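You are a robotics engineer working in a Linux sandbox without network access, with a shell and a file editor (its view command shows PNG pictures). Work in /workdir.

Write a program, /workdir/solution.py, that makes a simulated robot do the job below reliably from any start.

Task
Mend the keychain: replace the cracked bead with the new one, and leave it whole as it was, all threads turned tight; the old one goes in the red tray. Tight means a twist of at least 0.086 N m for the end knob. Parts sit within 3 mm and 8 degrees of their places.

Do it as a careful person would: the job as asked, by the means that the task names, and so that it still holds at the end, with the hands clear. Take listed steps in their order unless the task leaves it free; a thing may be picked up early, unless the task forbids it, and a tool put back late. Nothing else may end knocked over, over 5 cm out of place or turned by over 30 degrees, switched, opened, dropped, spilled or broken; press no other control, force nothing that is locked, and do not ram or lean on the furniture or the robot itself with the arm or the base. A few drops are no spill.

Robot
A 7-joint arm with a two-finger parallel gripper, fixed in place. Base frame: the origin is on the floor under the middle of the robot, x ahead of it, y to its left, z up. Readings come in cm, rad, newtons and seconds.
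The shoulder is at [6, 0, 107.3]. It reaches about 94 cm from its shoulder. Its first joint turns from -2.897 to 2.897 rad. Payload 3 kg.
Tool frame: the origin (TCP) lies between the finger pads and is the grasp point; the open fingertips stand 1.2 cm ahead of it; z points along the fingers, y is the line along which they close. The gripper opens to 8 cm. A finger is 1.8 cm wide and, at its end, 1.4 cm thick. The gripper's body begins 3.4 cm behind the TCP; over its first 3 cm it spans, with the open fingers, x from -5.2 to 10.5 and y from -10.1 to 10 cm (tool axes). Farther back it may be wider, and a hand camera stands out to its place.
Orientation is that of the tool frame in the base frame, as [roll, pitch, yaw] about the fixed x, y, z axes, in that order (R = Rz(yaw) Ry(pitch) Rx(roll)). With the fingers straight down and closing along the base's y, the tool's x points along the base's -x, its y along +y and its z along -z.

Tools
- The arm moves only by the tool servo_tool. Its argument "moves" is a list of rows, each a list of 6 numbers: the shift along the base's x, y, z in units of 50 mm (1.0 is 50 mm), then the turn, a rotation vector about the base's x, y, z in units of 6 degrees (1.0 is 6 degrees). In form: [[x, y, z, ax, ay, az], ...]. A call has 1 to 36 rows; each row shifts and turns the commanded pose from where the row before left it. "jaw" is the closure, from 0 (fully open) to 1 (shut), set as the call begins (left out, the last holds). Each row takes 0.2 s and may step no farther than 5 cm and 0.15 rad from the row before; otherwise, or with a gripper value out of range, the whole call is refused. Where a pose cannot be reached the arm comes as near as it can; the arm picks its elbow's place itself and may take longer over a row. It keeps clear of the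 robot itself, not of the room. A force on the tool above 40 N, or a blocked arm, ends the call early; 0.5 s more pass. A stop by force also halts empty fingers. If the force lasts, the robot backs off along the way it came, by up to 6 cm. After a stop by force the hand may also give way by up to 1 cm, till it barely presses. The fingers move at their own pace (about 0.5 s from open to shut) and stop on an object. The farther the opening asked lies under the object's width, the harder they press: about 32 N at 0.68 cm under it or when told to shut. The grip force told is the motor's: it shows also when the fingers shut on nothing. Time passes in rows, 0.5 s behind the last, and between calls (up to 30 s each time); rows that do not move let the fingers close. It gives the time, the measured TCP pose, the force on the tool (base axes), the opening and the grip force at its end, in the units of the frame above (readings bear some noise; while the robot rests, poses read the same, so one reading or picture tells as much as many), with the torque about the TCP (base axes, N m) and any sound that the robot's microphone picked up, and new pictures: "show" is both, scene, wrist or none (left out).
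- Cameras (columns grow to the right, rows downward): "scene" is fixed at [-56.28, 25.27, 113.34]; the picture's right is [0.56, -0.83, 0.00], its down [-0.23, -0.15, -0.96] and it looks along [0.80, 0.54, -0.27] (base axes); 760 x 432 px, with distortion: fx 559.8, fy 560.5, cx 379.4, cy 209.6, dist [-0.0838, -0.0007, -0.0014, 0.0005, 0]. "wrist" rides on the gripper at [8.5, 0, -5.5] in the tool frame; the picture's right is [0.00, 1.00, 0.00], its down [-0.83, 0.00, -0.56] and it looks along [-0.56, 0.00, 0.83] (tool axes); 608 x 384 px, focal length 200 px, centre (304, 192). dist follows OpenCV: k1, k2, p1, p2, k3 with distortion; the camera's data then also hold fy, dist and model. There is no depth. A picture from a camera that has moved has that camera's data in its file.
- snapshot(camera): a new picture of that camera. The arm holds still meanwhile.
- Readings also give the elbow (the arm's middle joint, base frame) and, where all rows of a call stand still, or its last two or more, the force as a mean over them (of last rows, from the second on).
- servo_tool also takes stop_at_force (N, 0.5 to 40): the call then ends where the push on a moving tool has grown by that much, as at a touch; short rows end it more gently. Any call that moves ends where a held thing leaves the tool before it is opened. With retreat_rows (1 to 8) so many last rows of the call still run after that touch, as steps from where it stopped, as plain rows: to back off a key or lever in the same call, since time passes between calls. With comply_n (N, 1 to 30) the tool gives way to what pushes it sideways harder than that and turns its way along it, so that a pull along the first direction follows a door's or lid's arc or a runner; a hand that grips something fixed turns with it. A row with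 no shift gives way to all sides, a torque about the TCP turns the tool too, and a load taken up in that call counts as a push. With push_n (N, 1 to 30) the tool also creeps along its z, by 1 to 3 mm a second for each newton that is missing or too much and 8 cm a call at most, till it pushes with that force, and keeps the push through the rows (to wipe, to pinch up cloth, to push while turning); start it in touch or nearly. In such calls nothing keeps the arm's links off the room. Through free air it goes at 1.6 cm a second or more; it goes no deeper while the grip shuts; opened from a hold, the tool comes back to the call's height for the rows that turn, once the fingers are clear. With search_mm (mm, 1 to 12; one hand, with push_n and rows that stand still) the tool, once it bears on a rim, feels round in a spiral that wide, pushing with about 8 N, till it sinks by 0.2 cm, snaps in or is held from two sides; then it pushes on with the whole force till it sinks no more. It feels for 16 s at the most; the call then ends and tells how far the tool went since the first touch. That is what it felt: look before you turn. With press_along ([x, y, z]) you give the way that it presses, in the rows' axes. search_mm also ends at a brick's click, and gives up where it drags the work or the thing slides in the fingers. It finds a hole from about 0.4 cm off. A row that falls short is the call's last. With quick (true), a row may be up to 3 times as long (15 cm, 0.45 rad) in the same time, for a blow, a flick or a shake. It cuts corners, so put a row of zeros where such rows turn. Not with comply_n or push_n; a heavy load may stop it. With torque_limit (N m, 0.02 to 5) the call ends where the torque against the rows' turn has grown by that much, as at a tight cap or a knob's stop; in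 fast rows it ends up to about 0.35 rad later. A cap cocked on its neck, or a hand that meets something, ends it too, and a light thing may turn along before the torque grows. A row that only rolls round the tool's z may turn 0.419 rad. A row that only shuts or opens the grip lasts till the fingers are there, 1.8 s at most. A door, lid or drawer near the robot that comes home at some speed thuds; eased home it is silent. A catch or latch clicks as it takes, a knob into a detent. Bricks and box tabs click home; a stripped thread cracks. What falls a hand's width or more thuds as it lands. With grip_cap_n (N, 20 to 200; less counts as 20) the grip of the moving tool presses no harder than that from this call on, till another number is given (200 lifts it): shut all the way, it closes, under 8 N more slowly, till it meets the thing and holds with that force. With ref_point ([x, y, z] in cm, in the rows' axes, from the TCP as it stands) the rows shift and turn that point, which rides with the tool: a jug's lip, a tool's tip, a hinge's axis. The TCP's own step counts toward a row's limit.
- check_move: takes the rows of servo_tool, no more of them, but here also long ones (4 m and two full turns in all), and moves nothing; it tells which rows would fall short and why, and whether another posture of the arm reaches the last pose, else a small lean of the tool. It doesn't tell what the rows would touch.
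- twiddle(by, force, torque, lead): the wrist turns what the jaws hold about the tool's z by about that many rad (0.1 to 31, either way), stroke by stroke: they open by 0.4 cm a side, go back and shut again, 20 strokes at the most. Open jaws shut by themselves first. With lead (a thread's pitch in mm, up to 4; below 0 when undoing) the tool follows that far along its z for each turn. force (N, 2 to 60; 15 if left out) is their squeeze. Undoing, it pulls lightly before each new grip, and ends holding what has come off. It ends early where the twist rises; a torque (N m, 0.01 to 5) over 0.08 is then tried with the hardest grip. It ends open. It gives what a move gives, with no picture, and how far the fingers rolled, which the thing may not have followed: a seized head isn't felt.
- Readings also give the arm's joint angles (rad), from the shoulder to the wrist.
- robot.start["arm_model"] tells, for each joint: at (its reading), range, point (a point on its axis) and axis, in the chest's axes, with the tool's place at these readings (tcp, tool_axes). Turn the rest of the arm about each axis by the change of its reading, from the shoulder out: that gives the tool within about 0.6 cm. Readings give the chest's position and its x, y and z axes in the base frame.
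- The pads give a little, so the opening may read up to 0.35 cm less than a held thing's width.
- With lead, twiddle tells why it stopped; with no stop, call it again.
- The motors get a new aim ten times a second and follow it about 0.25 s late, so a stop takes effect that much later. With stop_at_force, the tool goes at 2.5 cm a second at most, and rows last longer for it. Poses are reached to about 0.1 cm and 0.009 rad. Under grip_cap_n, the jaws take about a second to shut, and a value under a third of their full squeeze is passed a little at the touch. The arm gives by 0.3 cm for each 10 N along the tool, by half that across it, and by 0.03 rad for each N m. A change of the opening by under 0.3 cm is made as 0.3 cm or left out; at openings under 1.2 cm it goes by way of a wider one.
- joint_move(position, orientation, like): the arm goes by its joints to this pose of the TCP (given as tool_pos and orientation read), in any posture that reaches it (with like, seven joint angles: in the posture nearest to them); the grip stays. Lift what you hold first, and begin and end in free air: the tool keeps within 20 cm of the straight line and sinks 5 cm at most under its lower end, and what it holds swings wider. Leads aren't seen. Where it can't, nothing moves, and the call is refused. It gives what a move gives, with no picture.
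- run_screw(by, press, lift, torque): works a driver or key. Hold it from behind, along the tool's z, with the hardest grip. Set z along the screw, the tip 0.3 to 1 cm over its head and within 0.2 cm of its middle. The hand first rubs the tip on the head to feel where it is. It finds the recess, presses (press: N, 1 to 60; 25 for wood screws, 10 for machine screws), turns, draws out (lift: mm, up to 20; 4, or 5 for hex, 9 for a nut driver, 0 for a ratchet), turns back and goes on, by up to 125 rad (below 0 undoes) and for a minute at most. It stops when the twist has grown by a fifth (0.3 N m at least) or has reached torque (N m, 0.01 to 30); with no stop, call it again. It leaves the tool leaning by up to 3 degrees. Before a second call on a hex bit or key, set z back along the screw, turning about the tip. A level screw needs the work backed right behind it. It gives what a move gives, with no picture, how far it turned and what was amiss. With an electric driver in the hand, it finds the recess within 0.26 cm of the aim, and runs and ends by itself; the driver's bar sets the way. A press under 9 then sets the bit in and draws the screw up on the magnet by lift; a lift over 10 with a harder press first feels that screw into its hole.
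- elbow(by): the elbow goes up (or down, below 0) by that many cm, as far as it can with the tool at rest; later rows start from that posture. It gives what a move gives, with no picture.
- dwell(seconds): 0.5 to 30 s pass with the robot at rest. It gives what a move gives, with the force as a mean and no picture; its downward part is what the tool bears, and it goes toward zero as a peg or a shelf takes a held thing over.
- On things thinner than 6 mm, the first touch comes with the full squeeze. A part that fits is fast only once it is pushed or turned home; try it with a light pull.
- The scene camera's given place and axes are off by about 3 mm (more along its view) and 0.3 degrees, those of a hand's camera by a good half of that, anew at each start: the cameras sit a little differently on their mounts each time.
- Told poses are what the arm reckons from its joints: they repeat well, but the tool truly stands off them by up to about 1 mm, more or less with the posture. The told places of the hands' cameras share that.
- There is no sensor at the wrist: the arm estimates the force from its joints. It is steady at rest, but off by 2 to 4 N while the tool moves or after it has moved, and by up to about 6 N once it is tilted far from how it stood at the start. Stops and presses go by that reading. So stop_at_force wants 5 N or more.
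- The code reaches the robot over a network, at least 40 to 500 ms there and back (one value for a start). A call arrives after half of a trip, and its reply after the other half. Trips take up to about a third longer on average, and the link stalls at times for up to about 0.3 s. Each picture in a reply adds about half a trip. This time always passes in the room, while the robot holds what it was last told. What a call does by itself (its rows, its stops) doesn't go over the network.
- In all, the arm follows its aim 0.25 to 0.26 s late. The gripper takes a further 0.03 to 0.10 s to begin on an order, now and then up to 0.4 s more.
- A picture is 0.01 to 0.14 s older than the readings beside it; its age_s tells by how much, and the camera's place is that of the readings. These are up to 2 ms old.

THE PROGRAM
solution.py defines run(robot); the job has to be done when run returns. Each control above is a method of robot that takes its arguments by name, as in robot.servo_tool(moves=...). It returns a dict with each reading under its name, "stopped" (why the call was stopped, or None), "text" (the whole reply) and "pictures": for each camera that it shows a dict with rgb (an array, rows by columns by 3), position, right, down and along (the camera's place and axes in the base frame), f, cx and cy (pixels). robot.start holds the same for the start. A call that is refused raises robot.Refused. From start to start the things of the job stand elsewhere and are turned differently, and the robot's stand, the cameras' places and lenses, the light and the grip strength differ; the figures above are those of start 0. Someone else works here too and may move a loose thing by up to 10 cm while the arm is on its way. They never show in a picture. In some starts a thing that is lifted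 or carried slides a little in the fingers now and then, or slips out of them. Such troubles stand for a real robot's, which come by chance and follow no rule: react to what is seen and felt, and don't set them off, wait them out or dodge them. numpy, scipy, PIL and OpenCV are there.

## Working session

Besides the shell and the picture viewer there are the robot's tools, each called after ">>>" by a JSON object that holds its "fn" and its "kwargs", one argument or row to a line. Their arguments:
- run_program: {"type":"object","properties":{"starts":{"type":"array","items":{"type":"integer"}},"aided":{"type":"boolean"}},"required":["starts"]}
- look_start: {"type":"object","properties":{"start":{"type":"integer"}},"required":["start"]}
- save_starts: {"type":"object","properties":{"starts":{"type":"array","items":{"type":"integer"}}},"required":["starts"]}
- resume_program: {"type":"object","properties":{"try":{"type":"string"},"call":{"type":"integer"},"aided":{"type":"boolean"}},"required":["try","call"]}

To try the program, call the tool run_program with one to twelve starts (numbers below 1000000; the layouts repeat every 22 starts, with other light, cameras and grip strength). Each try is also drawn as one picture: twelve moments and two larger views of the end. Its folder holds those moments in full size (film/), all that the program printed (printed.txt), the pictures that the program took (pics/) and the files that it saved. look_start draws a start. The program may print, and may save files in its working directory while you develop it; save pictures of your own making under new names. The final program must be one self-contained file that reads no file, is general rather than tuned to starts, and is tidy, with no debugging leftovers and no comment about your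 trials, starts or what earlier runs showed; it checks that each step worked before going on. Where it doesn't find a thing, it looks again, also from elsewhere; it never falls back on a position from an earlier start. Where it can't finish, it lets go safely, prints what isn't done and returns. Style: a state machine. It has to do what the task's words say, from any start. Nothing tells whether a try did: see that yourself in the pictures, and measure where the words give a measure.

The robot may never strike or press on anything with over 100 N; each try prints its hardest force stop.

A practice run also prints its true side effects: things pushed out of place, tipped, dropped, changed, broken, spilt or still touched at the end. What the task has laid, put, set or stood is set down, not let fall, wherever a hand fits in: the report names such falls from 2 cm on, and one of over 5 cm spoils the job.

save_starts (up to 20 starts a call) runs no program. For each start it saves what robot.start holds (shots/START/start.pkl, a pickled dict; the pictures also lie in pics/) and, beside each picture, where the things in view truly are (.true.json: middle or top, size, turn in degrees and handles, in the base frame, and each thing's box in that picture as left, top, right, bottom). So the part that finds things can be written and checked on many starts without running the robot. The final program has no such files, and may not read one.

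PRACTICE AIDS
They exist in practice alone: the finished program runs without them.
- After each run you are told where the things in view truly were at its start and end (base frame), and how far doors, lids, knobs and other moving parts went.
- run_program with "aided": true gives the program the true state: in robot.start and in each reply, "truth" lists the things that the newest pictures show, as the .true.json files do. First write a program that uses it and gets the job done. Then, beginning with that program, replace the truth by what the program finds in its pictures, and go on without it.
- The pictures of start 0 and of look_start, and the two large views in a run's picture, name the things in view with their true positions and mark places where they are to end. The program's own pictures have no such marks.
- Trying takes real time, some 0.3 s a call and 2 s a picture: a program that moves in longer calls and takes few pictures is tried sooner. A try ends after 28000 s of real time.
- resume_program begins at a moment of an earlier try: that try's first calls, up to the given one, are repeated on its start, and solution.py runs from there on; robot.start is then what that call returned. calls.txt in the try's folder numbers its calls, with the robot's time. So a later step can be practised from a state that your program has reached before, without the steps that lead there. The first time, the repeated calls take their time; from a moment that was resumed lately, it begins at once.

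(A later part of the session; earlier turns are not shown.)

```bash
cd /workdir && python3 - <<'E'
import json,pickle
for s in range(40):
    t=json.load(open(f'/workdir/shots/{s}/pics/000_scene.true.json'))['things']
    t2=json.load(open(f'/workdir/shots/{s}/pics/000_wrist.true.json'))['things']
    t=t+t2
    g=lambda n:([x for x in t if x['name']==n]+[{}])[0]
    tr=g('red tray');pb=g('bead peg board');lb=g('large bead')
    print(s,'tray',tr.get('top'),tr.get('yaw'),'pb',pb.get('centre'),pb.get('size'),pb.get('yaw'),pb.get('foot_top_z'),'lb',lb.get('centre'),lb.get('size'))
print(json.load(open(f'/workdir/shots/1/pics/000_scene.true.json')))
E
python3 -c "
from PIL import Image
im=Image.open('/workdir/shots/2/pics/000_scene.png')
im.crop((40,120,420,432)).resize((1520,1248),Image.LANCZOS).save('/workdir/my/z.png')
"
```

```text
0 tray [21.0, 70.5, 74.4] 0.0 pb None None None None lb None None
1 tray [21.0, 65.5, 74.4] 0.0 pb [-20.1, 61.1, 74.7] [22.0, 11.0, 1.4] 33.0 [74.0, 75.4] lb [-14.8, 67.8, 75.7] [2.5, 2.4, 2.2]
2 tray [21.0, 65.5, 74.4] 0.0 pb [-17.2, 63.2, 74.7] [22.0, 11.0, 1.4] 13.0 [74.0, 75.4] lb [-9.9, 67.7, 75.7] [2.5, 2.4, 2.2]
3 tray [31.0, 65.5, 74.4] 0.0 pb [-7.5, 63.9, 74.7] [22.0, 11.0, 1.4] 16.0 [74.0, 75.4] lb [-0.4, 68.7, 75.7] [2.5, 2.4, 2.2]
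4 tray [21.0, 70.5, 74.4] 0.0 pb None None None None lb None None
5 tray [21.0, 65.5, 74.4] 0.0 pb [-18.5, 62.8, 74.7] [22.0, 11.0, 1.4] -4.0 [74.0, 75.4] lb [-10.3, 65.0, 75.7] [2.5, 2.4, 2.2]
6 tray [61.2, 38.5, 74.4] -45.0 pb [32.2, 50.7, 74.7] [22.0, 11.0, 1.4] -43.0 [74.0, 75.4] lb [39.9, 47.1, 75.7] [2.5, 2.4, 2.2]
7 tray [21.0, 70.5, 74.4] 0.0 pb None None None None lb None None
8 tray [31.0, 75.5, 74.4] 0.0 pb None None None None lb None None
9 tray [31.0, 70.5, 74.4] 0.0 pb [-11.8, 61.6, 74.7] [22.0, 11.0, 1.4] -4.0 [74.0, 75.4] lb [-3.5, 63.8, 75.7] [2.5, 2.4, 2.2]
10 tray [36.0, 70.5, 74.4] 0.0 pb None None None None lb [4.4, 68.6, 75.7] [2.5, 2.4, 2.2]
11 tray [44.6, 37.7, 74.4] -41.0 pb None None None None lb None None
12 tray [26.0, 65.5, 74.4] 0.0 pb None None None None lb None None
13 tray [64.7, 42.1, 74.4] -45.0 pb [34.8, 67.2, 74.7] [22.0, 11.0, 1.4] -73.0 [74.0, 75.4] lb [39.7, 60.2, 75.7] [2.5, 2.4, 2.2]
14 tray [26.0, 70.5, 74.4] 0.0 pb None None None None lb [-6.0, 64.6, 75.7] [2.5, 2.4, 2.2]
15 tray [21.0, 70.5, 74.4] 0.0 pb None None None None lb [-15.2, 70.3, 75.7] [2.5, 2.4, 2.2]
16 tray [31.0, 65.5, 74.4] 0.0 pb [-5.0, 54.4, 74.7] [22.0, 11.0, 1.4] 7.0 [74.0, 75.4] lb [2.7, 58.1, 75.7] [2.5, 2.4, 2.2]
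17 tray [36.0, 75.5, 74.4] 0.0 pb None None None None lb None None
18 tray [54.1, 31.5, 74.4] -45.0 pb [23.7, 59.1, 74.7] [22.0, 11.0, 1.4] -58.0 [74.0, 75.4] lb [30.3, 53.7, 75.7] [2.5, 2.4, 2.2]
19 tray [21.0, 65.5, 74.4] 0.0 pb None None None None lb None None
20 tray [21.0, 75.5, 74.4] 0.0 pb None None None None lb None None
21 tray [31.0, 75.5, 74.4] 0.0 pb None None None None lb None None
22 tray [21.0, 70.5, 74.4] 0.0 pb [-17.5, 62.8, 74.7] [22.0, 11.0, 1.4] 23.0 [74.0, 75.4] lb [-11.1, 68.5, 75.7] [2.5, 2.4, 2.2]
23 tray [21.0, 65.5, 74.4] 0.0 pb None None None None lb None None
24 tray [21.0, 65.5, 74.4] 0.0 pb [-17.2, 63.2, 74.7] [22.0, 11.0, 1.4] 13.0 [74.0, 75.4] lb [-9.9, 67.7, 75.7] [2.5, 2.4, 2.2]
25 tray [31.0, 65.5, 74.4] 0.0 pb None None None None lb None None
26 tray [21.0, 70.5, 74.4] 0.0 pb None None None None lb None None
27 tray [21.0, 65.5, 74.4] 0.0 pb None None None None lb None None
28 tray [61.2, 38.5, 74.4] -45.0 pb [32.2, 50.7, 74.7] [22.0, 11.0, 1.4] -43.0 [74.0, 75.4] lb [39.9, 47.1, 75.7] [2.5, 2.4, 2.2]
29 tray [21.0, 70.5, 74.4] 0.0 pb None None None None lb None None
30 tray [31.0, 75.5, 74.4] 0.0 pb None None None None lb None None
31 tray [31.0, 70.5, 74.4] 0.0 pb [-11.7, 61.6, 74.7] [22.0, 11.0, 1.4] -4.0 [74.0, 75.4] lb [-3.5, 63.8, 75.7] [2.5, 2.4, 2.2]
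32 tray [36.0, 70.5, 74.4] 0.0 pb [-4.0, 70.1, 74.7] [22.0, 11.0, 1.4] -29.0 [74.0, 75.4] lb [4.4, 68.6, 75.7] [2.5, 2.4, 2.2]
33 tray [44.6, 37.7, 74.4] -41.0 pb None None None None lb None None
34 tray [26.0, 65.5, 74.4] 0.0 pb [-16.6, 65.6, 74.7] [22.0, 11.0, 1.4] -27.0 [74.0, 75.4] lb [-8.1, 64.3, 75.7] [2.5, 2.4, 2.2]
35 tray [64.7, 42.1, 74.4] -45.0 pb None None None None lb None None
36 tray [26.0, 70.5, 74.4] 0.0 pb [-13.9, 61.4, 74.7] [22.0, 11.0, 1.4] 4.0 [74.0, 75.4] lb None None
37 tray [21.0, 70.5, 74.4] 0.0 pb None None None None lb None None
38 tray [31.0, 65.5, 74.4] 0.0 pb [-5.0, 54.4, 74.7] [22.0, 11.0, 1.4] 7.0 [74.0, 75.4] lb [2.7, 58.1, 75.7] [2.5, 2.4, 2.2]
39 tray [36.0, 75.5, 74.4] 0.0 pb [-0.6, 67.8, 74.7] [22.0, 11.0, 1.4] -3.0 [74.0, 75.4] lb None None
{'time_s': 0.0, 'things': [{'name': 'small bead', 'centre': [2.0, 66.5, 79.5], 'size': [2.0, 1.9, 1.7], 'yaw': 0.0, 'tilt': 0, 'foot_top_z': [78.7, 80.4], 'box': [347, 270, 358, 280]}, {'name': 'small bead', 'centre': [2.0, 66.5, 81.2], 'size': [2.0, 1.9, 1.7], 'yaw': 0.0, 'tilt': 0, 'foot_top_z': [80.4, 82.1], 'box': [347, 262, 358, 271]}, {'name': 'spacer bead', 'centre': [2.0, 66.5, 82.5], 'size': [1.8, 1.7, 0.9], 'yaw': 0.0, 'tilt': 0, 'foot_top_z': [82.1, 83.0], 'box': [348, 258, 358, 262]}, {'name': 'new bead', 'centre': [-11.9, 63.2, 75.7], 'size': [2.5, 2.4, 2.2], 'yaw': 33.0, 'tilt': 0, 'foot_top_z': [74.6, 76.8], 'box': [328, 312, 344, 327]}, {'name': 'small bead', 'centre': [2.0, 66.5, 86.0], 'size': [2.0, 1.9, 1.7], 'yaw': 0.0, 'tilt': 0, 'foot_top_z': [85.2, 86.9], 'box': [347, 238, 358, 247]}, {'name': 'end knob', 'centre': [2.0, 66.5, 87.8], 'size': [2.0, 1.9, 1.8], 'yaw': 0.0, 'tilt': 0, 'foot_top_z': [86.9, 88.7], 'box': [347, 229, 358, 238]}, {'name': 'cracked bead', 'centre': [2.0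, 66.5, 84.1], 'size': [2.5, 2.4, 2.2], 'yaw': 0.0, 'tilt': 0, 'foot_top_z': [83.0, 85.2], 'box': [345, 245, 359, 259]}, {'name': 'red tray', 'top': [21.0, 65.5, 74.4], 'size': [10.2, 8.2], 'yaw': 0.0}, {'name': 'keychain bar', 'centre': [2.0, 66.5, 81.3], 'size': [2.3, 1.8, 12.3], 'yaw': 0.0, 'tilt': 0, 'foot_top_z': [75.2, 87.5], 'box': [348, 278, 358, 295]}, {'name': 'bead peg board', 'centre': [-20.1, 61.1, 74.7], 'size': [22.0, 11.0, 1.4], 'yaw': 33.0, 'tilt': 0, 'foot_top_z': [74.0, 75.4], 'box': [288, 318, 371, 386]}, {'name': 'large bead', 'centre': [-14.8, 67.8, 75.7], 'size': [2.5, 2.4, 2.2], 'yaw': 33.0, 'tilt': 0, 'foot_top_z': [74.6, 76.8], 'box': [297, 313, 312, 330]}]}
```

View /workdir/my/z.png

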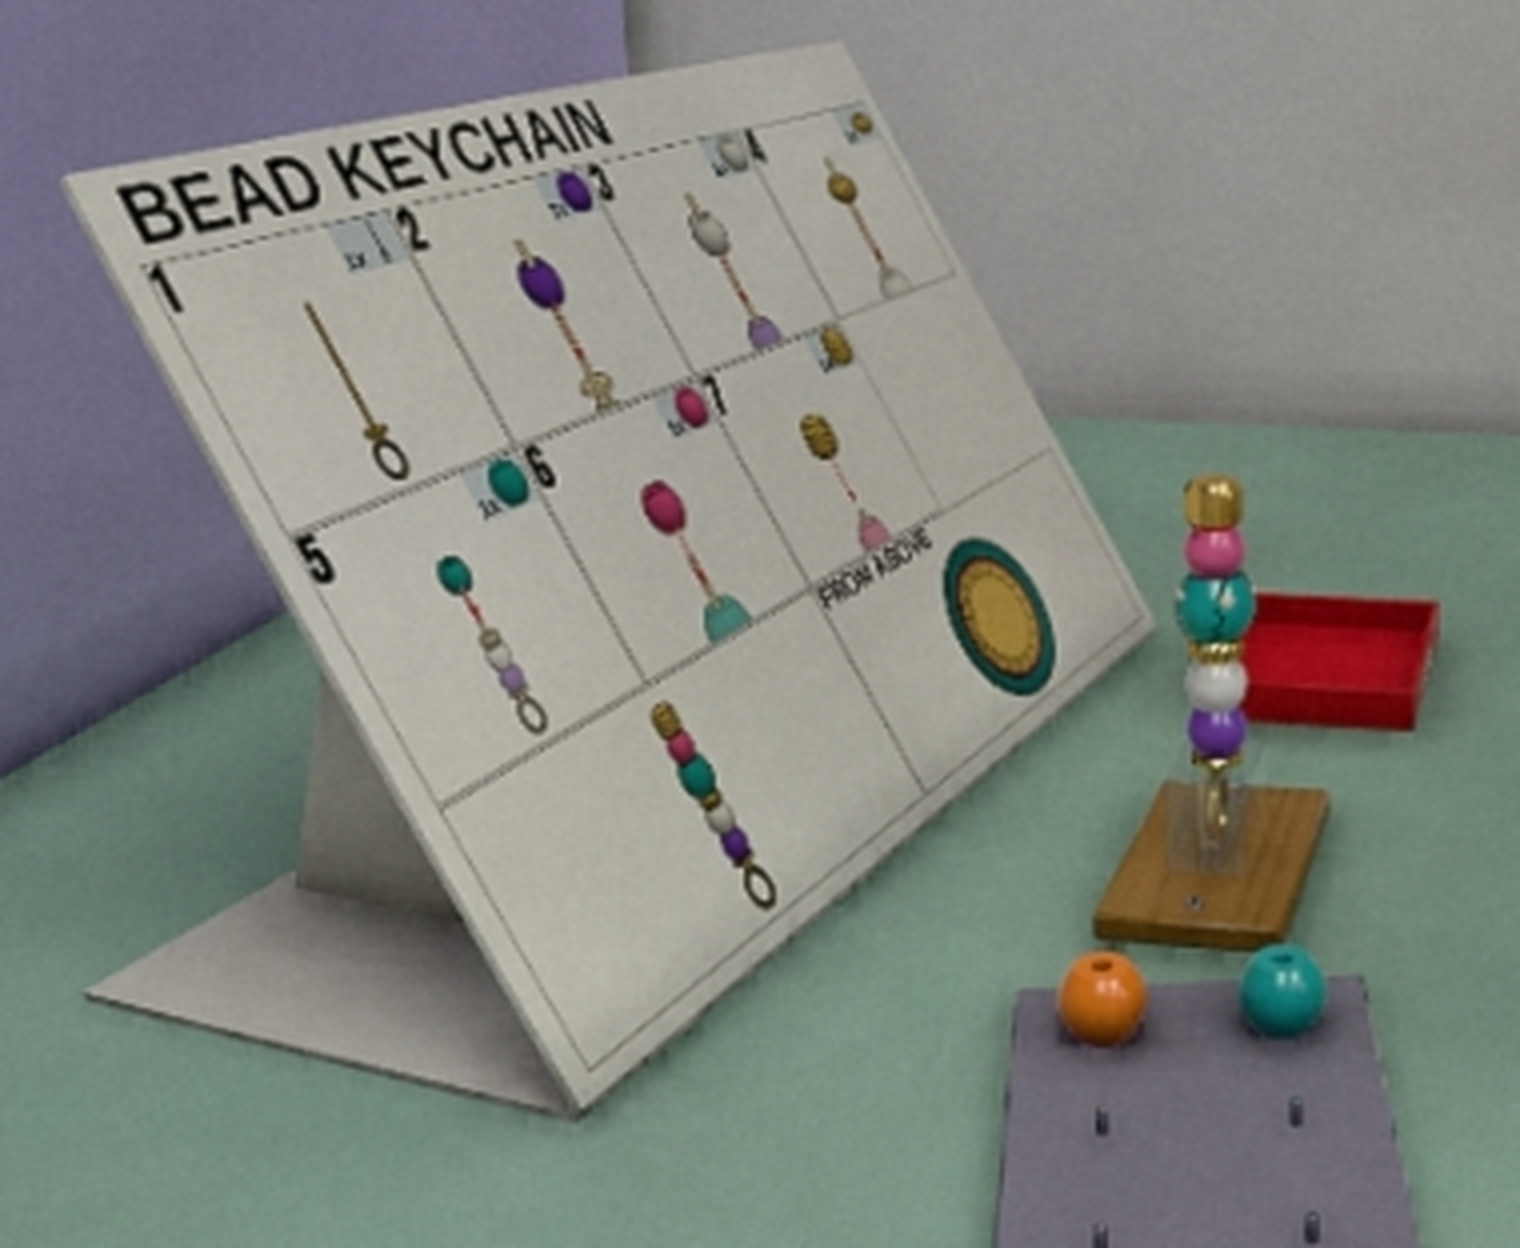

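```bash
cd /workdir && cat > my/explib.py <<'E'
import numpy as np, pickle
from scipy.spatial.transform import Rotation as Rot
def down(yaw):
    return Rot.from_euler('z',yaw).as_matrix()@np.diag([-1.,1,-1])
class X:
    def __init__(s,robot):
        s.r=robot; s.last=robot.start; s.log=[]
    def pos(s): return np.array(s.last['tool_pos'],float)
    def R(s): return Rot.from_euler('xyz',s.last['orientation']).as_matrix()
    def rec(s,r,tag=''):
        s.last=r
        s.log.append((tag,{k:v for k,v in r.items()}))
        print(tag,'t',r.get('time'),'p',r.get('tool_pos'),'o',r.get('orientation'),'F',r.get('contact_force'),'T',r.get('ft_torque'),'gap',r.get('finger_gap'),r.get('grip_force'),'stop',r.get('stopped'))
        return r
    def go(s,p,R=None,step=2.5,tag='go',still=0,**kw):
        R=s.R() if R is None else R
        d=np.array(p,float)-s.pos(); w=Rot.from_matrix(R@s.R().T).as_rotvec()
        n=int(max(1,np.ceil(np.linalg.norm(d)/step),np.ceil(np.linalg.norm(w)/0.14)))
        row=list(d/5/n)+list(np.degrees(w)/6/n)
        return s.rec(s.r.servo_tool(moves=[row]*n+[[0]*6]*still,**kw),tag)
    def save(s):
        pickle.dump(s.log,open('log.pkl','wb'))
E
cat my/explib.py > solution.py; cat >> solution.py <<'E'
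def run(robot):
    x=X(robot)
    T={t['name']:t for t in robot.start['truth']} if isinstance(robot.start['truth'],list) else robot.start['truth']
    print(T.keys())
    k=np.array(T['end knob']['centre']); nb=np.array(T['new bead']['centre'])
    r=x.go(k+[0,0,12],down(0),show='both'); print(r['text']); print(r.keys()); print(r['pictures']['wrist'].keys())
    x.go(k+[0,0,4],down(0),show='wrist')
    x.go(k+[0,0,0.2],down(0),show='both')
    x.go(k+[0,0,4],down(0))
    x.go(k+[0,0,4],down(0.8),show='wrist')
    x.go(k+[0,0,4],down(1.57),show='both')
    x.go(k+[0,0,6],down(0))
    x.go([nb[0]-8,nb[1],94],down(0),show='wrist')
    x.go([nb[0]-6,nb[1],80],down(0),show='both')
    x.go([nb[0],nb[1],80],down(0),show='wrist')
    x.go([nb[0],nb[1],76.1],down(0),show='wrist')
    x.go([nb[0],nb[1],94],down(0))
    x.go(k+[0,0,6],down(0))
    x.go(k+[0,0,0.2],down(0))
    x.go(k+[0,0,0.2],down(0))
    r=x.rec(robot.servo_tool(moves=[[0]*6]*3,jaw=1,grip_cap_n=20,show='wrist'),'grip'); print(r['text'])
    r=x.rec(robot.twiddle(by=-6.28,force=20,lead=-0.7),'tw'); print(r['text'])
    r=x.rec(robot.snapshot(camera='wrist'),'snap'); print(r['text'])
    x.save()
E
```

```text
(no output)
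```

>>> {"fn": "run_program", "kwargs": {
  "starts": [0],
  "aided": true
}}

```text
start 0: the program ran to its end; ended at 59 s after 18 calls; force stops 0; side effects: none; picture: runs/003_start0/film.png
truly, at the start (base frame, cm): small bead middle [2.0, 71.5, 79.5], turned 0.0 degrees; small bead middle [2.0, 71.5, 81.2], turned 0.0 degrees; spacer bead middle [2.0, 71.5, 82.5], turned 0.0 degrees; new bead middle [-9.0, 63.6, 75.7], turned 23.0 degrees; small bead middle [2.0, 71.5, 86.0], turned 0.0 degrees; end knob middle [2.0, 71.5, 87.8], turned 0.0 degrees; cracked bead middle [2.0, 71.5, 84.1], turned 0.0 degrees; red tray top [21.0, 70.5, 74.4], turned 0.0 degrees; keychain bar middle [2.0, 71.5, 81.3], turned 0.0 degrees; scrap tray middle [21.0, 70.5, 74.9], turned 0.0 degrees
truly, at the end (base frame, cm): small bead middle [1.9, 71.5, 79.5], turned 3.0 degrees; small bead middle [1.9, 71.5, 81.2], turned 3.0 degrees; spacer bead middle [1.9, 71.5, 82.5], turned 3.0 degrees; new bead middle [-9.0, 63.6, 75.7], turned 23.0 degrees; small bead middle [1.9, 71.5, 86.0], turned 3.0 degrees; end knob middle [1.9, 71.5, 87.8], turned -1.0 degrees; cracked bead middle [1.9, 71.5, 84.1], turned 3.0 degrees; red tray top [21.0, 70.5, 74.4], turned 0.0 degrees; keychain bar middle [1.9, 71.5, 81.3], turned 3.0 degrees; large bead middle [-11.2, 68.5, 75.7], turned 22.0 degrees; scrap tray middle [21.0, 70.5, 74.9], turned 0.0 degrees; leaflet middle [-4.4, 95.6, 87.3], turned 15.0 degrees; bead peg board middle [-17.5, 62.8, 74.7], turned 23.0 degrees
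 F [-0.5, -0.5, -0.4] T [0.15, -0.2, -0.11] gap 8.0 0.1 stop None
go t 12.1 p [2.06, 71.6, 91.84] o [-3.14, -0.005, -1.574] F [1.1, 0.3, 0.9] T [0.05, 0.02, 0.09] gap 8.0 0.1 stop None
go t 15.6 p [1.87, 71.4, 93.77] o [-3.141, 0.002, 3.14] F [1.4, -0.2, -0.9] T [0.26, 0.03, -0.28] gap 8.0 0.1 stop None
go t 18.2 p [-16.97, 63.58, 93.99] o [-3.141, 0.004, -3.14] F [-1.5, 0.8, -0.8] T [0.1, -0.14, -0.07] gap 8.0 0.0 stop None
go t 20.3 p [-15.03, 63.59, 80.06] o [3.136, -0.005, -3.14] F [-0.1, 1.0, 1.3] T [0.01, -0.15, -0.06] gap 8.0 0.0 stop None
go t 22.0 p [-9.01, 63.61, 80.01] o [-3.14, 0.0, -3.14] F [0.3, -1.0, -0.6] T [0.1, -0.02, -0.17] gap 8.0 0.1 stop None
go t 23.3 p [-9.0, 63.61, 76.07] o [-3.14, 0.002, -3.14] F [-0.4, -0.8, 0.1] T [0.09, -0.14, -0.04] gap 8.0 0.1 stop None
go t 25.9 p [-8.98, 63.6, 93.97] o [-3.14, 0.0, 3.134] F [0.1, -0.8, -1.4] T [0.14, -0.05, -0.07] gap 8.0 0.0 stop None
go t 27.8 p [2.05, 71.51, 93.75] o [-3.14, -0.004, -3.14] F [-0.8, 0.4, -0.9] T [0.01, -0.16, 0.08] gap 8.0 0.1 stop None
go t 29.3 p [1.93, 71.56, 88.04] o [3.142, -0.002, -3.14] F [-0.1, -1.4, -0.8] T [0.29, -0.2, -0.05] gap 8.0 0.1 stop None
go t 30.2 p [1.99, 71.46, 88.04] o [3.136, 0.005, -3.14] F [-0.4, -0.6, -0.4] T [0.2, -0.2, -0.07] gap 8.0 0.0 stop None
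grip t 33.9 p [2.0, 71.45, 88.02] o [3.138, 0.005, -3.14] F [-0.8, -0.9, -0.3] T [0.21, -0.21, -0.1] gap 1.88 20.1 stop None
time: 33.9
tool_pos: [2.0, 71.45, 88.02]
orientation: [3.138, 0.005, -3.14]
contact_force: [-0.8, -0.9, -0.3]
mean force: [-0.58, -0.69, -0.38]
ft_torque: [0.21, -0.21, -0.1]
finger_gap: 1.88
grip_force: 20.1
joint angles: [1.592, 0.728, 0.045, 1.494, -0.044, 0.916, 1.649]
elbow: [5.09, 27.21, 125.39]
joints allow a turn about the tool's z of: [0.698, -5.76]
chest position: [-0.0, 0.0, 107.3]
chest axes: [[1.0, 0.0, 0.0], [0.0, 1.0, 0.0], [0.0, 0.0, 1.0]]
tw t 58.3 p [1.99, 71.44, 88.05] o [-3.14, -0.005, -0.011] F [-0.2, -0.8, -0.8] T [0.24, 0.03, -0.06] gap 2.98 0.0 stop None
time: 58.3
tool_pos: [1.99, 71.44, 88.05]
orientation: [-3.14, -0.005, -0.011]
contact_force: [-0.2, -0.8, -0.8]
mean force: [-0.21, -0.8, -0.97]
ft_torque: [0.24, 0.03, -0.06]
finger_gap: 2.98
grip_force: 0.0
joint angles: [1.173, 0.831, 0.595, 1.473, -0.524, 0.998, -1.227]
elbow: [12.61, 27.49, 123.59]
chest position: [-0.0, 0.0, 107.3]
chest axes: [[1.0, 0.0, 0.0], [0.0, 1.0, 0.0], [0.0, 0.0, 1.0]]
fingers rolled: -6.283
strokes: 3
snap t None p None o None F None T None gap None None stop None
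taken
```

```bash
cd /workdir && ls runs/003_start0 runs/003_start0/pics; head -c 3500 runs/003_start0/printed.txt; cat runs/003_start0/calls.txt | cut -c1-150 | tail -5; python3 -c "
from PIL import Image
import glob
fs=sorted(glob.glob('runs/003_start0/pics/*wrist.png'))[1:]
print(fs)
W=Image.new('RGB',(608*3,384*4))
for i,f in enumerate(fs[:12]): W.paste(Image.open(f),((i%3)*608,(i//3)*384))
W.save('my/z.png')
"
```

```text
runs/003_start0:
calls.txt
film
film.png
log.pkl
pics
printed.txt
solution.py

runs/003_start0/pics:
000_scene.json
000_scene.png
000_wrist.json
000_wrist.png
001_scene.json
001_scene.png
001_wrist.json
001_wrist.png
002_wrist.json
002_wrist.png
003_scene.json
003_scene.png
003_wrist.json
003_wrist.png
005_wrist.json
005_wrist.png
006_scene.json
006_scene.png
006_wrist.json
006_wrist.png
008_wrist.json
008_wrist.png
010_scene.json
010_scene.png
010_wrist.json
010_wrist.png
011_wrist.json
011_wrist.png
012_wrist.json
012_wrist.png
018_wrist.json
018_wrist.png
022_wrist.json
022_wrist.png
dict_keys(['small bead', 'spacer bead', 'new bead', 'end knob', 'cracked bead', 'red tray', 'keychain bar', 'scrap tray'])
go t 3.3 p [1.96, 71.46, 99.76] o [-3.14, 0.002, 3.142] F [-0.3, -1.7, 0.5] T [0.35, -0.17, -0.19] gap 8.0 0.0 stop None
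time: 3.3
tool_pos: [1.96, 71.46, 99.76]
orientation: [-3.14, 0.002, 3.142]
contact_force: [-0.3, -1.7, 0.5]
ft_torque: [0.35, -0.17, -0.19]
finger_gap: 8.0
grip_force: 0.0
joint angles: [1.442, 0.606, 0.246, 1.405, -0.154, 1.152, 1.709]
elbow: [7.2, 24.61, 128.7]
joints allow a turn about the tool's z of: [0.524, -5.76]
chest position: [-0.0, 0.0, 107.3]
chest axes: [[1.0, 0.0, 0.0], [0.0, 1.0, 0.0], [0.0, 0.0, 1.0]]
dict_keys(['stopped', 'text', 'time', 'tool_pos', 'orientation', 'contact_force', 'ft_torque', 'finger_gap', 'grip_force', 'joint angles', 'elbow', "joints allow a turn about the tool's z of", 'chest position', 'chest axes', 'truth', 'pictures'])
dict_keys(['position', 'right', 'down', 'along', 'f', 'cx', 'cy', 'age_s', 'rgb'])
go t 5.2 p [2.0, 71.58, 91.75] o [3.141, 0.0, 3.142] F [0.1, -0.6, 0.2] T [0.13, 0.03, 0.0] gap 8.0 0.0 stop None
go t 6.5 p [2.01, 71.46, 88.02] o [3.141, 0.0, 3.142] F [-0.2, 0.5, -1.6] T [-0.04, -0.08, -0.02] gap 8.0 0.0 stop None
go t 8.0 p [1.98, 71.54, 91.73] o [3.141, 0.0, 3.14] F [-0.9, 0.1, -2.0] T [0.13, -0.22, -0.19] gap 8.0 0.0 stop None
go t 9.9 p [1.98, 71.44, 91.85] o [-3.142, 0.002, -2.339] F [-0.5, -0.5, -0.4] T [0.15, -0.2, -0.11] gap 8.0 0.1 stop None
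go t 12.1 p [2.06, 71.6, 91.84] o [-3.14, -0.005, -1.574] F [1.1, 0.3, 0.9] T [0.05, 0.02, 0.09] gap 8.0 0.1 stop None
go t 15.6 p [1.87, 71.4, 93.77] o [-3.141, 0.002, 3.14] F [1.4, -0.2, -0.9] T [0.26, 0.03, -0.28] gap 8.0 0.1 stop None
go t 18.2 p [-16.97, 63.58, 93.99] o [-3.141, 0.004, -3.14] F [-1.5, 0.8, -0.8] T [0.1, -0.14, -0.07] gap 8.0 0.0 stop None
go t 20.3 p [-15.03, 63.59, 80.06] o [3.136, -0.005, -3.14] F [-0.1, 1.0, 1.3] T [0.01, -0.15, -0.06] gap 8.0 0.0 stop None
go t 22.0 p [-9.01, 63.61, 80.01] o [-3.14, 0.0, -3.14] F [0.3, -1.0, -0.6] T [0.1, -0.02, -0.17] gap 8.0 0.1 stop None
go t 23.3 p [-9.0, 63.61, 76.07] o [-3.14, 0.002, -3.14] F [-0.4, -0.8, 0.1] T [0.09, -0.14, -0.04] gap 8.0 0.1 stop None
go t 25.9 p [-8.98, 63.6, 93.97] o [-3.14, 0.0, 3.134] F [0.1, -0.8, -1.4] T [0.14, -0.05, -0.07] gap 8.0 0.0 stop None
go t 27.8 p [2.05, 71.51, 93.75] o [-3.14, -0.004, -3.14] F [-0.8, 0.4, -0.9] T [0.01, -0.16, 0.08] gap 8.0 0.1 stop None
go t 29.3 p [1.93, 71.56, 88.04] o [3.142, -0.002, -3.14] F [-0.1, -1.4, -0.8] T [0.29, -0.2, -0.05] gap 8.0 0.1 stop None
go t 30.2 p [1.99, 71.46, 88.04] o [3.136, 0.005, -3.14] F [-0.4, -0.6, -0.4] T [0.2, -0.2, -0.07] gap 8.0 0.0 stop None
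grip t 33.9 p [2.0, 71.45, 88.02] o [3.138, 0.005, -3.14] F [-0.8, -0.9, -0.3] T [0.21, -0.21, -0.1] gap 1.88 20.1 stop None
time: 33.9
tool_pos: [2.0, 71.45, 88.02]
orientation: [3.138, 0.005, -3.14]
contact_force: [-0.8, -0.9, -0.3]
mean force: [-0.58, -0.69, -0.38]
ft_torque: [0.21, -0.21, -0.1]
finger_gap: 1.88
grip_force: 20.1
joint angles: [1.592, 0.728, 0.045, 1.494, -0.044, 0.916, 1.649]
elbow: [5.09, 27.21, 125.39]
joints allow a turn about the tool's z of: [0.698, -5.76]
chest position: [-0.0, 0.0, 107.3]
chest axes: [[1.0, 0.0, 0.0], [0.0, 1.0, 0.0], [0.0, 0.0, 1.0]]
tw t 58.3 p [1.99, 71.44, 88.05] o [-3.14, -0.005, -0.011] F [-0.2, -0.8, -0.8] T [0.24, 0.03, -0.06] gap 2.98 0.0 stop None
time: 58.3
tool_pos: [1.99, 71.44, 88.05]
orientation: [-3.14, -0.005, -0.011]
contact_force: [-0.2, -0.14 29.3 s servo_tool
15 30.2 s servo_tool
16 33.9 s servo_tool
17 58.3 s twiddle
18 58.6 s snapshot
['runs/003_start0/pics/001_wrist.png', 'runs/003_start0/pics/002_wrist.png', 'runs/003_start0/pics/003_wrist.png', 'runs/003_start0/pics/005_wrist.png', 'runs/003_start0/pics/006_wrist.png', 'runs/003_start0/pics/008_wrist.png', 'runs/003_start0/pics/010_wrist.png', 'runs/003_start0/pics/011_wrist.png', 'runs/003_start0/pics/012_wrist.png', 'runs/003_start0/pics/018_wrist.png', 'runs/003_start0/pics/022_wrist.png']
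```

View /workdir/my/z.png

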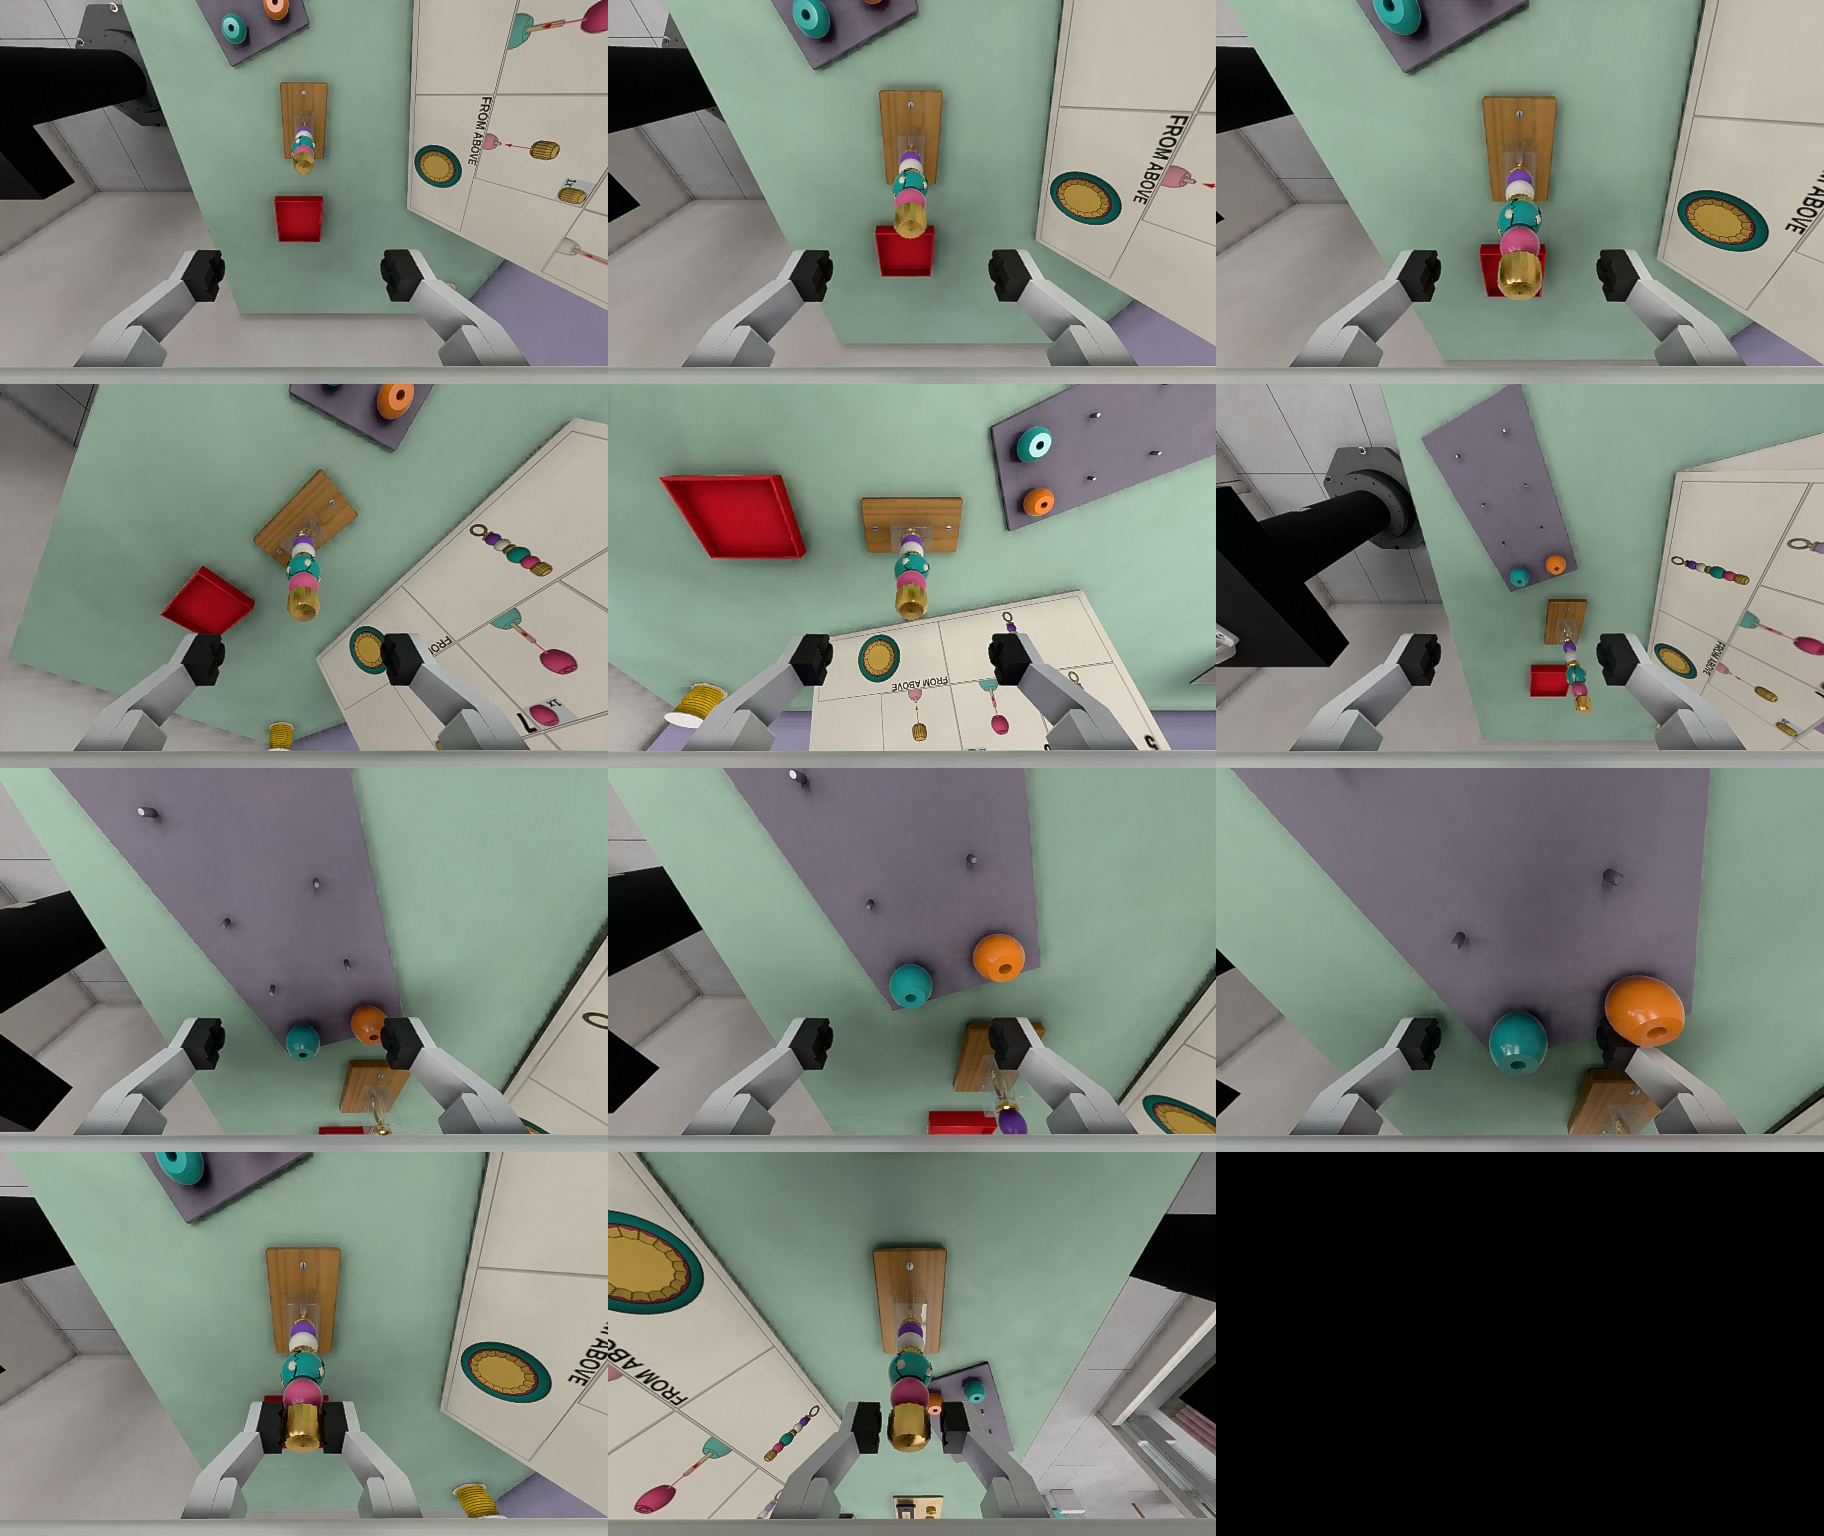

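```bash
cd /workdir && cat my/explib.py > solution.py; cat >> solution.py <<'E'
def show(r):
    for t in r.get('truth',[]):
        if t['name'] in('end knob','keychain bar'): print('   ',t['name'],t['centre'],t['yaw'],t['tilt'],t['foot_top_z'])
def run(robot):
    x=X(robot)
    k=np.array([2,71.5,87.8])
    for i in range(8):
        r=x.rec(robot.twiddle(by=-6.28,force=20,lead=-0.7),'tw'); print(r['text'].split('chest axes')[1].split('\n',1)[1])
        r2=robot.snapshot(camera='wrist'); show(r2)
        if r['finger_gap']<2.2: break
    p=x.pos()
    show(x.go(p+[0,0,0.5],show='wrist'))
    show(x.go(p+[0,0,1.5],show='wrist'))
    show(x.go(p+[0,0,3],down(0),show='both'))
    show(x.go(p+[0,0,3],down(1.57),show='both'))
    x.save()
E
```

```text
(no output)
```

>>> {"fn": "resume_program", "kwargs": {
  "try": "runs/003_start0",
  "call": 17,
  "aided": true
}}

```text
start 0: the program ran to its end; ended at 87 s after 6 calls; force stops 0; side effects: wj bead bar was pushed out of place; wj bead end is still touched; picture: runs/004_start0/film.png
truly, at the start (base frame, cm): small bead middle [2.0, 71.5, 79.5], turned 0.0 degrees; small bead middle [2.0, 71.5, 81.2], turned 0.0 degrees; spacer bead middle [2.0, 71.5, 82.5], turned 0.0 degrees; new bead middle [-9.0, 63.6, 75.7], turned 23.0 degrees; small bead middle [2.0, 71.5, 86.0], turned 0.0 degrees; end knob middle [2.0, 71.5, 87.8], turned 0.0 degrees; cracked bead middle [2.0, 71.5, 84.1], turned 0.0 degrees; red tray top [21.0, 70.5, 74.4], turned 0.0 degrees; keychain bar middle [2.0, 71.5, 81.3], turned 0.0 degrees; scrap tray middle [21.0, 70.5, 74.9], turned 0.0 degrees
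truly, at the end (base frame, cm): small bead middle [2.1, 71.5, 81.7], turned -1.0 degrees; small bead middle [2.1, 71.5, 83.4], turned -1.0 degrees; spacer bead middle [2.1, 71.4, 84.7], turned -1.0 degrees; new bead middle [-9.0, 63.6, 75.7], turned 23.0 degrees; small bead middle [2.1, 71.4, 88.2], turned 0.0 degrees; end knob middle [2.1, 71.4, 90.1], turned -26.0 degrees; cracked bead middle [2.1, 71.4, 86.3], turned -1.0 degrees; red tray top [21.0, 70.5, 74.4], turned 0.0 degrees; keychain bar middle [2.1, 71.5, 83.6], turned -2.0 degrees; large bead middle [-11.2, 68.5, 75.7], turned 22.0 degrees; scrap tray middle [21.0, 70.5, 74.9], turned 0.0 degrees; leaflet middle [-4.4, 95.6, 87.3], turned 15.0 degrees; bead peg board middle [-17.5, 62.8, 74.7], turned 23.0 degrees
tw t 80.1 p [2.06, 71.45, 88.62] o [3.131, -0.002, 2.257] F [0.7, -0.6, -0.4] T [0.24, -0.13, -0.16] gap 1.87 18.8 stop it has come off its thread and is still held
fingers rolled: -5.411
strokes: 3
stopped: it has come off its thread and is still held
    end knob [2.0, 71.5, 87.9] -51.0 0 [87.0, 88.8]
    keychain bar [2.1, 71.5, 81.4] 3.0 0 [75.2, 87.5]
go t 81.5 p [2.09, 71.42, 89.05] o [3.131, -0.002, 2.259] F [-0.2, 0.0, -1.6] T [0.15, 0.02, -0.32] gap 1.87 18.9 stop None
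    end knob [2.0, 71.4, 88.3] -51.0 0 [87.4, 89.2]
    keychain bar [2.1, 71.5, 81.8] 3.0 0 [75.6, 87.9]
go t 82.6 p [2.04, 71.47, 90.23] o [3.131, 0.0, 2.259] F [-0.5, -0.3, -1.8] T [0.3, -0.12, -0.14] gap 1.87 19.3 stop None
    end knob [2.0, 71.5, 89.5] -51.0 0 [88.6, 90.4]
    keychain bar [2.0, 71.5, 83.0] 3.0 0 [76.8, 89.1]
go t 84.8 p [2.29, 71.39, 90.91] o [3.133, 0.0, 2.69] F [-1.3, -0.5, -1.4] T [0.17, -0.37, -0.03] gap 1.87 19.0 stop None
    end knob [2.2, 71.4, 90.1] -26.0 1 [89.2, 91.0]
    keychain bar [2.1, 71.5, 83.6] -2.0 1 [77.4, 89.7]
go t 86.2 p [2.25, 71.39, 90.91] o [3.133, 0.0, 2.69] F [-1.3, -0.5, -1.4] T [0.17, -0.37, -0.03] gap 1.87 18.7 stop None
    end knob [2.1, 71.4, 90.1] -26.0 1 [89.2, 91.0]
    keychain bar [2.1, 71.5, 83.6] -2.0 1 [77.4, 89.7]
```

```bash
cd /workdir && cat my/explib.py > solution.py; cat >> solution.py <<'E'
def show(r):
    T=r.get('truth',[])
    print('   ',[(t['name'][:4],t['centre'],t['yaw'],t['tilt']) for t in T if t['name'] in('end knob','keychain bar')],r.get('joint angles',[0])[-1])
def run(robot):
    x=X(robot)
    n=12; a=np.degrees(4.712)/6/n
    for i in range(10):
        r=x.rec(robot.servo_tool(moves=[[0,0,0.04/5/n,0,0,a]]*n,show='wrist'),'turn'); show(r)
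        r=x.rec(robot.servo_tool(moves=[[0,0,0.3/5,0,0,0]],show='wrist'),'pull'); show(r)
        T={t['name']:t for t in r['truth']}
        if T['keychain bar']['centre'][2]<81.45 and T['end knob']['centre'][2]>88.3: break
        r=x.rec(robot.servo_tool(moves=[[0,0,-0.3/5,0,0,0]]),'back')
        r=robot.servo_tool(moves=[[0]*6],jaw=1-3.2/8)
        r=x.rec(robot.servo_tool(moves=[[0,0,0,0,0,-a]]*n),'ret')
        r=x.rec(robot.servo_tool(moves=[[0]*6],jaw=1),'shut')
    p=x.pos()
    show(x.go(p+[0,0,1.5],show='wrist'))
    show(x.go(p+[0,0,3],show='both'))
    x.save()
E
```

```text
(no output)
```

>>> {"fn": "resume_program", "kwargs": {
  "try": "runs/003_start0",
  "call": 16,
  "aided": true
}}

```text
start 0: the program ran to its end; ended at 132 s after 52 calls; force stops 0; side effects: wj bead end is still touched; picture: runs/005_start0/film.png
truly, at the start (base frame, cm): small bead middle [2.0, 71.5, 79.5], turned 0.0 degrees; small bead middle [2.0, 71.5, 81.2], turned 0.0 degrees; spacer bead middle [2.0, 71.5, 82.5], turned 0.0 degrees; new bead middle [-9.0, 63.6, 75.7], turned 23.0 degrees; small bead middle [2.0, 71.5, 86.0], turned 0.0 degrees; end knob middle [2.0, 71.5, 87.8], turned 0.0 degrees; cracked bead middle [2.0, 71.5, 84.1], turned 0.0 degrees; red tray top [21.0, 70.5, 74.4], turned 0.0 degrees; keychain bar middle [2.0, 71.5, 81.3], turned 0.0 degrees; scrap tray middle [21.0, 70.5, 74.9], turned 0.0 degrees
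truly, at the end (base frame, cm): small bead middle [2.0, 71.5, 79.5], turned 3.0 degrees; small bead middle [2.0, 71.5, 81.2], turned 3.0 degrees; spacer bead middle [2.0, 71.5, 82.5], turned 3.0 degrees; new bead middle [-9.0, 63.6, 75.7], turned 23.0 degrees; small bead middle [2.0, 71.5, 86.0], turned 3.0 degrees; end knob middle [2.0, 71.4, 91.4], turned -90.0 degrees; cracked bead middle [2.0, 71.5, 84.1], turned 3.0 degrees; red tray top [21.0, 70.5, 74.4], turned 0.0 degrees; keychain bar middle [2.0, 71.5, 81.3], turned 3.0 degrees; large bead middle [-11.2, 68.5, 75.7], turned 22.0 degrees; scrap tray middle [21.0, 70.5, 74.9], turned 0.0 degrees; leaflet middle [-4.4, 95.6, 87.3], turned 15.0 degrees; bead peg board middle [-17.5, 62.8, 74.7], turned 23.0 degrees
1.4, -1.2, -1.0] T [0.06, 0.06, -0.08] gap 1.91 19.4 stop None
turn t 105.7 p [2.01, 71.48, 88.02] o [3.14, 0.0, 1.572] F [1.3, -0.1, -0.3] T [0.27, -0.02, -0.15] gap 1.91 18.7 stop None
    [('end ', [2.0, 71.4, 88.1], 89.0, 0), ('keyc', [2.0, 71.5, 81.4], 4.0, 0)] -2.712
pull t 106.8 p [1.97, 71.45, 88.24] o [3.138, -0.002, 1.569] F [0.6, 0.6, -2.0] T [0.31, 0.03, -0.26] gap 1.91 19.3 stop None
    [('end ', [2.0, 71.4, 88.4], 89.0, 0), ('keyc', [2.0, 71.5, 81.6], 3.0, 0)] -2.709
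back t 107.9 p [2.02, 71.48, 88.02] o [3.138, 0.002, 1.569] F [1.4, -0.4, -1.1] T [0.13, 0.19, -0.09] gap 1.91 19.2 stop None
ret t 112.4 p [2.04, 71.44, 88.03] o [3.138, 0.004, 3.136] F [0.2, -0.3, -1.4] T [0.15, -0.11, 0.01] gap 3.22 0.1 stop None
shut t 113.8 p [2.03, 71.45, 88.03] o [3.138, 0.004, 3.14] F [-0.9, 0.5, -1.3] T [0.07, -0.23, -0.01] gap 2.0 19.0 stop None
turn t 117.0 p [1.99, 71.47, 88.06] o [3.14, 0.0, 1.576] F [-2.1, 1.3, 2.2] T [0.02, -0.17, -0.15] gap 2.0 19.3 stop None
    [('end ', [2.0, 71.5, 88.2], -1.0, 0), ('keyc', [2.0, 71.5, 81.3], 4.0, 0)] -2.716
pull t 118.2 p [2.03, 71.44, 88.18] o [3.138, 0.0, 1.572] F [0.3, 1.6, -2.8] T [-0.04, -0.08, -0.15] gap 2.0 18.7 stop None
    [('end ', [2.0, 71.4, 88.3], -1.0, 0), ('keyc', [2.0, 71.5, 81.5], 3.0, 0)] -2.712
back t 119.4 p [1.98, 71.47, 88.07] o [3.138, 0.0, 1.572] F [-0.1, 0.9, 1.7] T [0.08, -0.12, -0.07] gap 2.0 19.5 stop None
ret t 123.8 p [2.04, 71.51, 88.0] o [-3.141, 0.004, 3.128] F [0.0, -0.6, -1.1] T [0.25, -0.16, -0.16] gap 3.2 0.0 stop None
shut t 125.4 p [2.0, 71.51, 88.02] o [3.141, 0.005, 3.137] F [0.5, 0.1, -1.1] T [0.11, -0.14, -0.18] gap 1.91 18.7 stop None
turn t 128.5 p [2.0, 71.46, 88.02] o [3.136, 0.004, 1.569] F [-0.2, 0.2, 0.1] T [0.21, 0.06, -0.14] gap 1.9 19.1 stop None
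    [('end ', [2.0, 71.4, 88.2], -91.0, 0), ('keyc', [2.0, 71.5, 81.4], 3.0, 0)] -2.707
pull t 129.7 p [2.0, 71.46, 88.23] o [3.136, 0.003, 1.567] F [-0.2, 0.4, -1.1] T [0.12, 0.07, -0.07] gap 1.9 19.1 stop None
    [('end ', [2.0, 71.4, 88.4], -90.0, 0), ('keyc', [2.0, 71.5, 81.3], 3.0, 0)] -2.709
go t 130.8 p [1.98, 71.46, 89.77] o [3.136, 0.003, 1.567] F [-0.2, -0.7, -2.2] T [0.3, -0.11, -0.14] gap 1.9 19.0 stop None
    [('end ', [2.0, 71.4, 90.0], -90.0, 0), ('keyc', [2.0, 71.5, 81.3], 3.0, 0)] -2.714
go t 131.9 p [2.0, 71.45, 91.27] o [3.136, 0.003, 1.567] F [-0.2, 0.0, -1.2] T [0.06, -0.07, -0.23] gap 1.9 19.7 stop None
    [('end ', [2.0, 71.4, 91.4], -90.0, 0), ('keyc', [2.0, 71.5, 81.3], 3.0, 0)] -2.721
```

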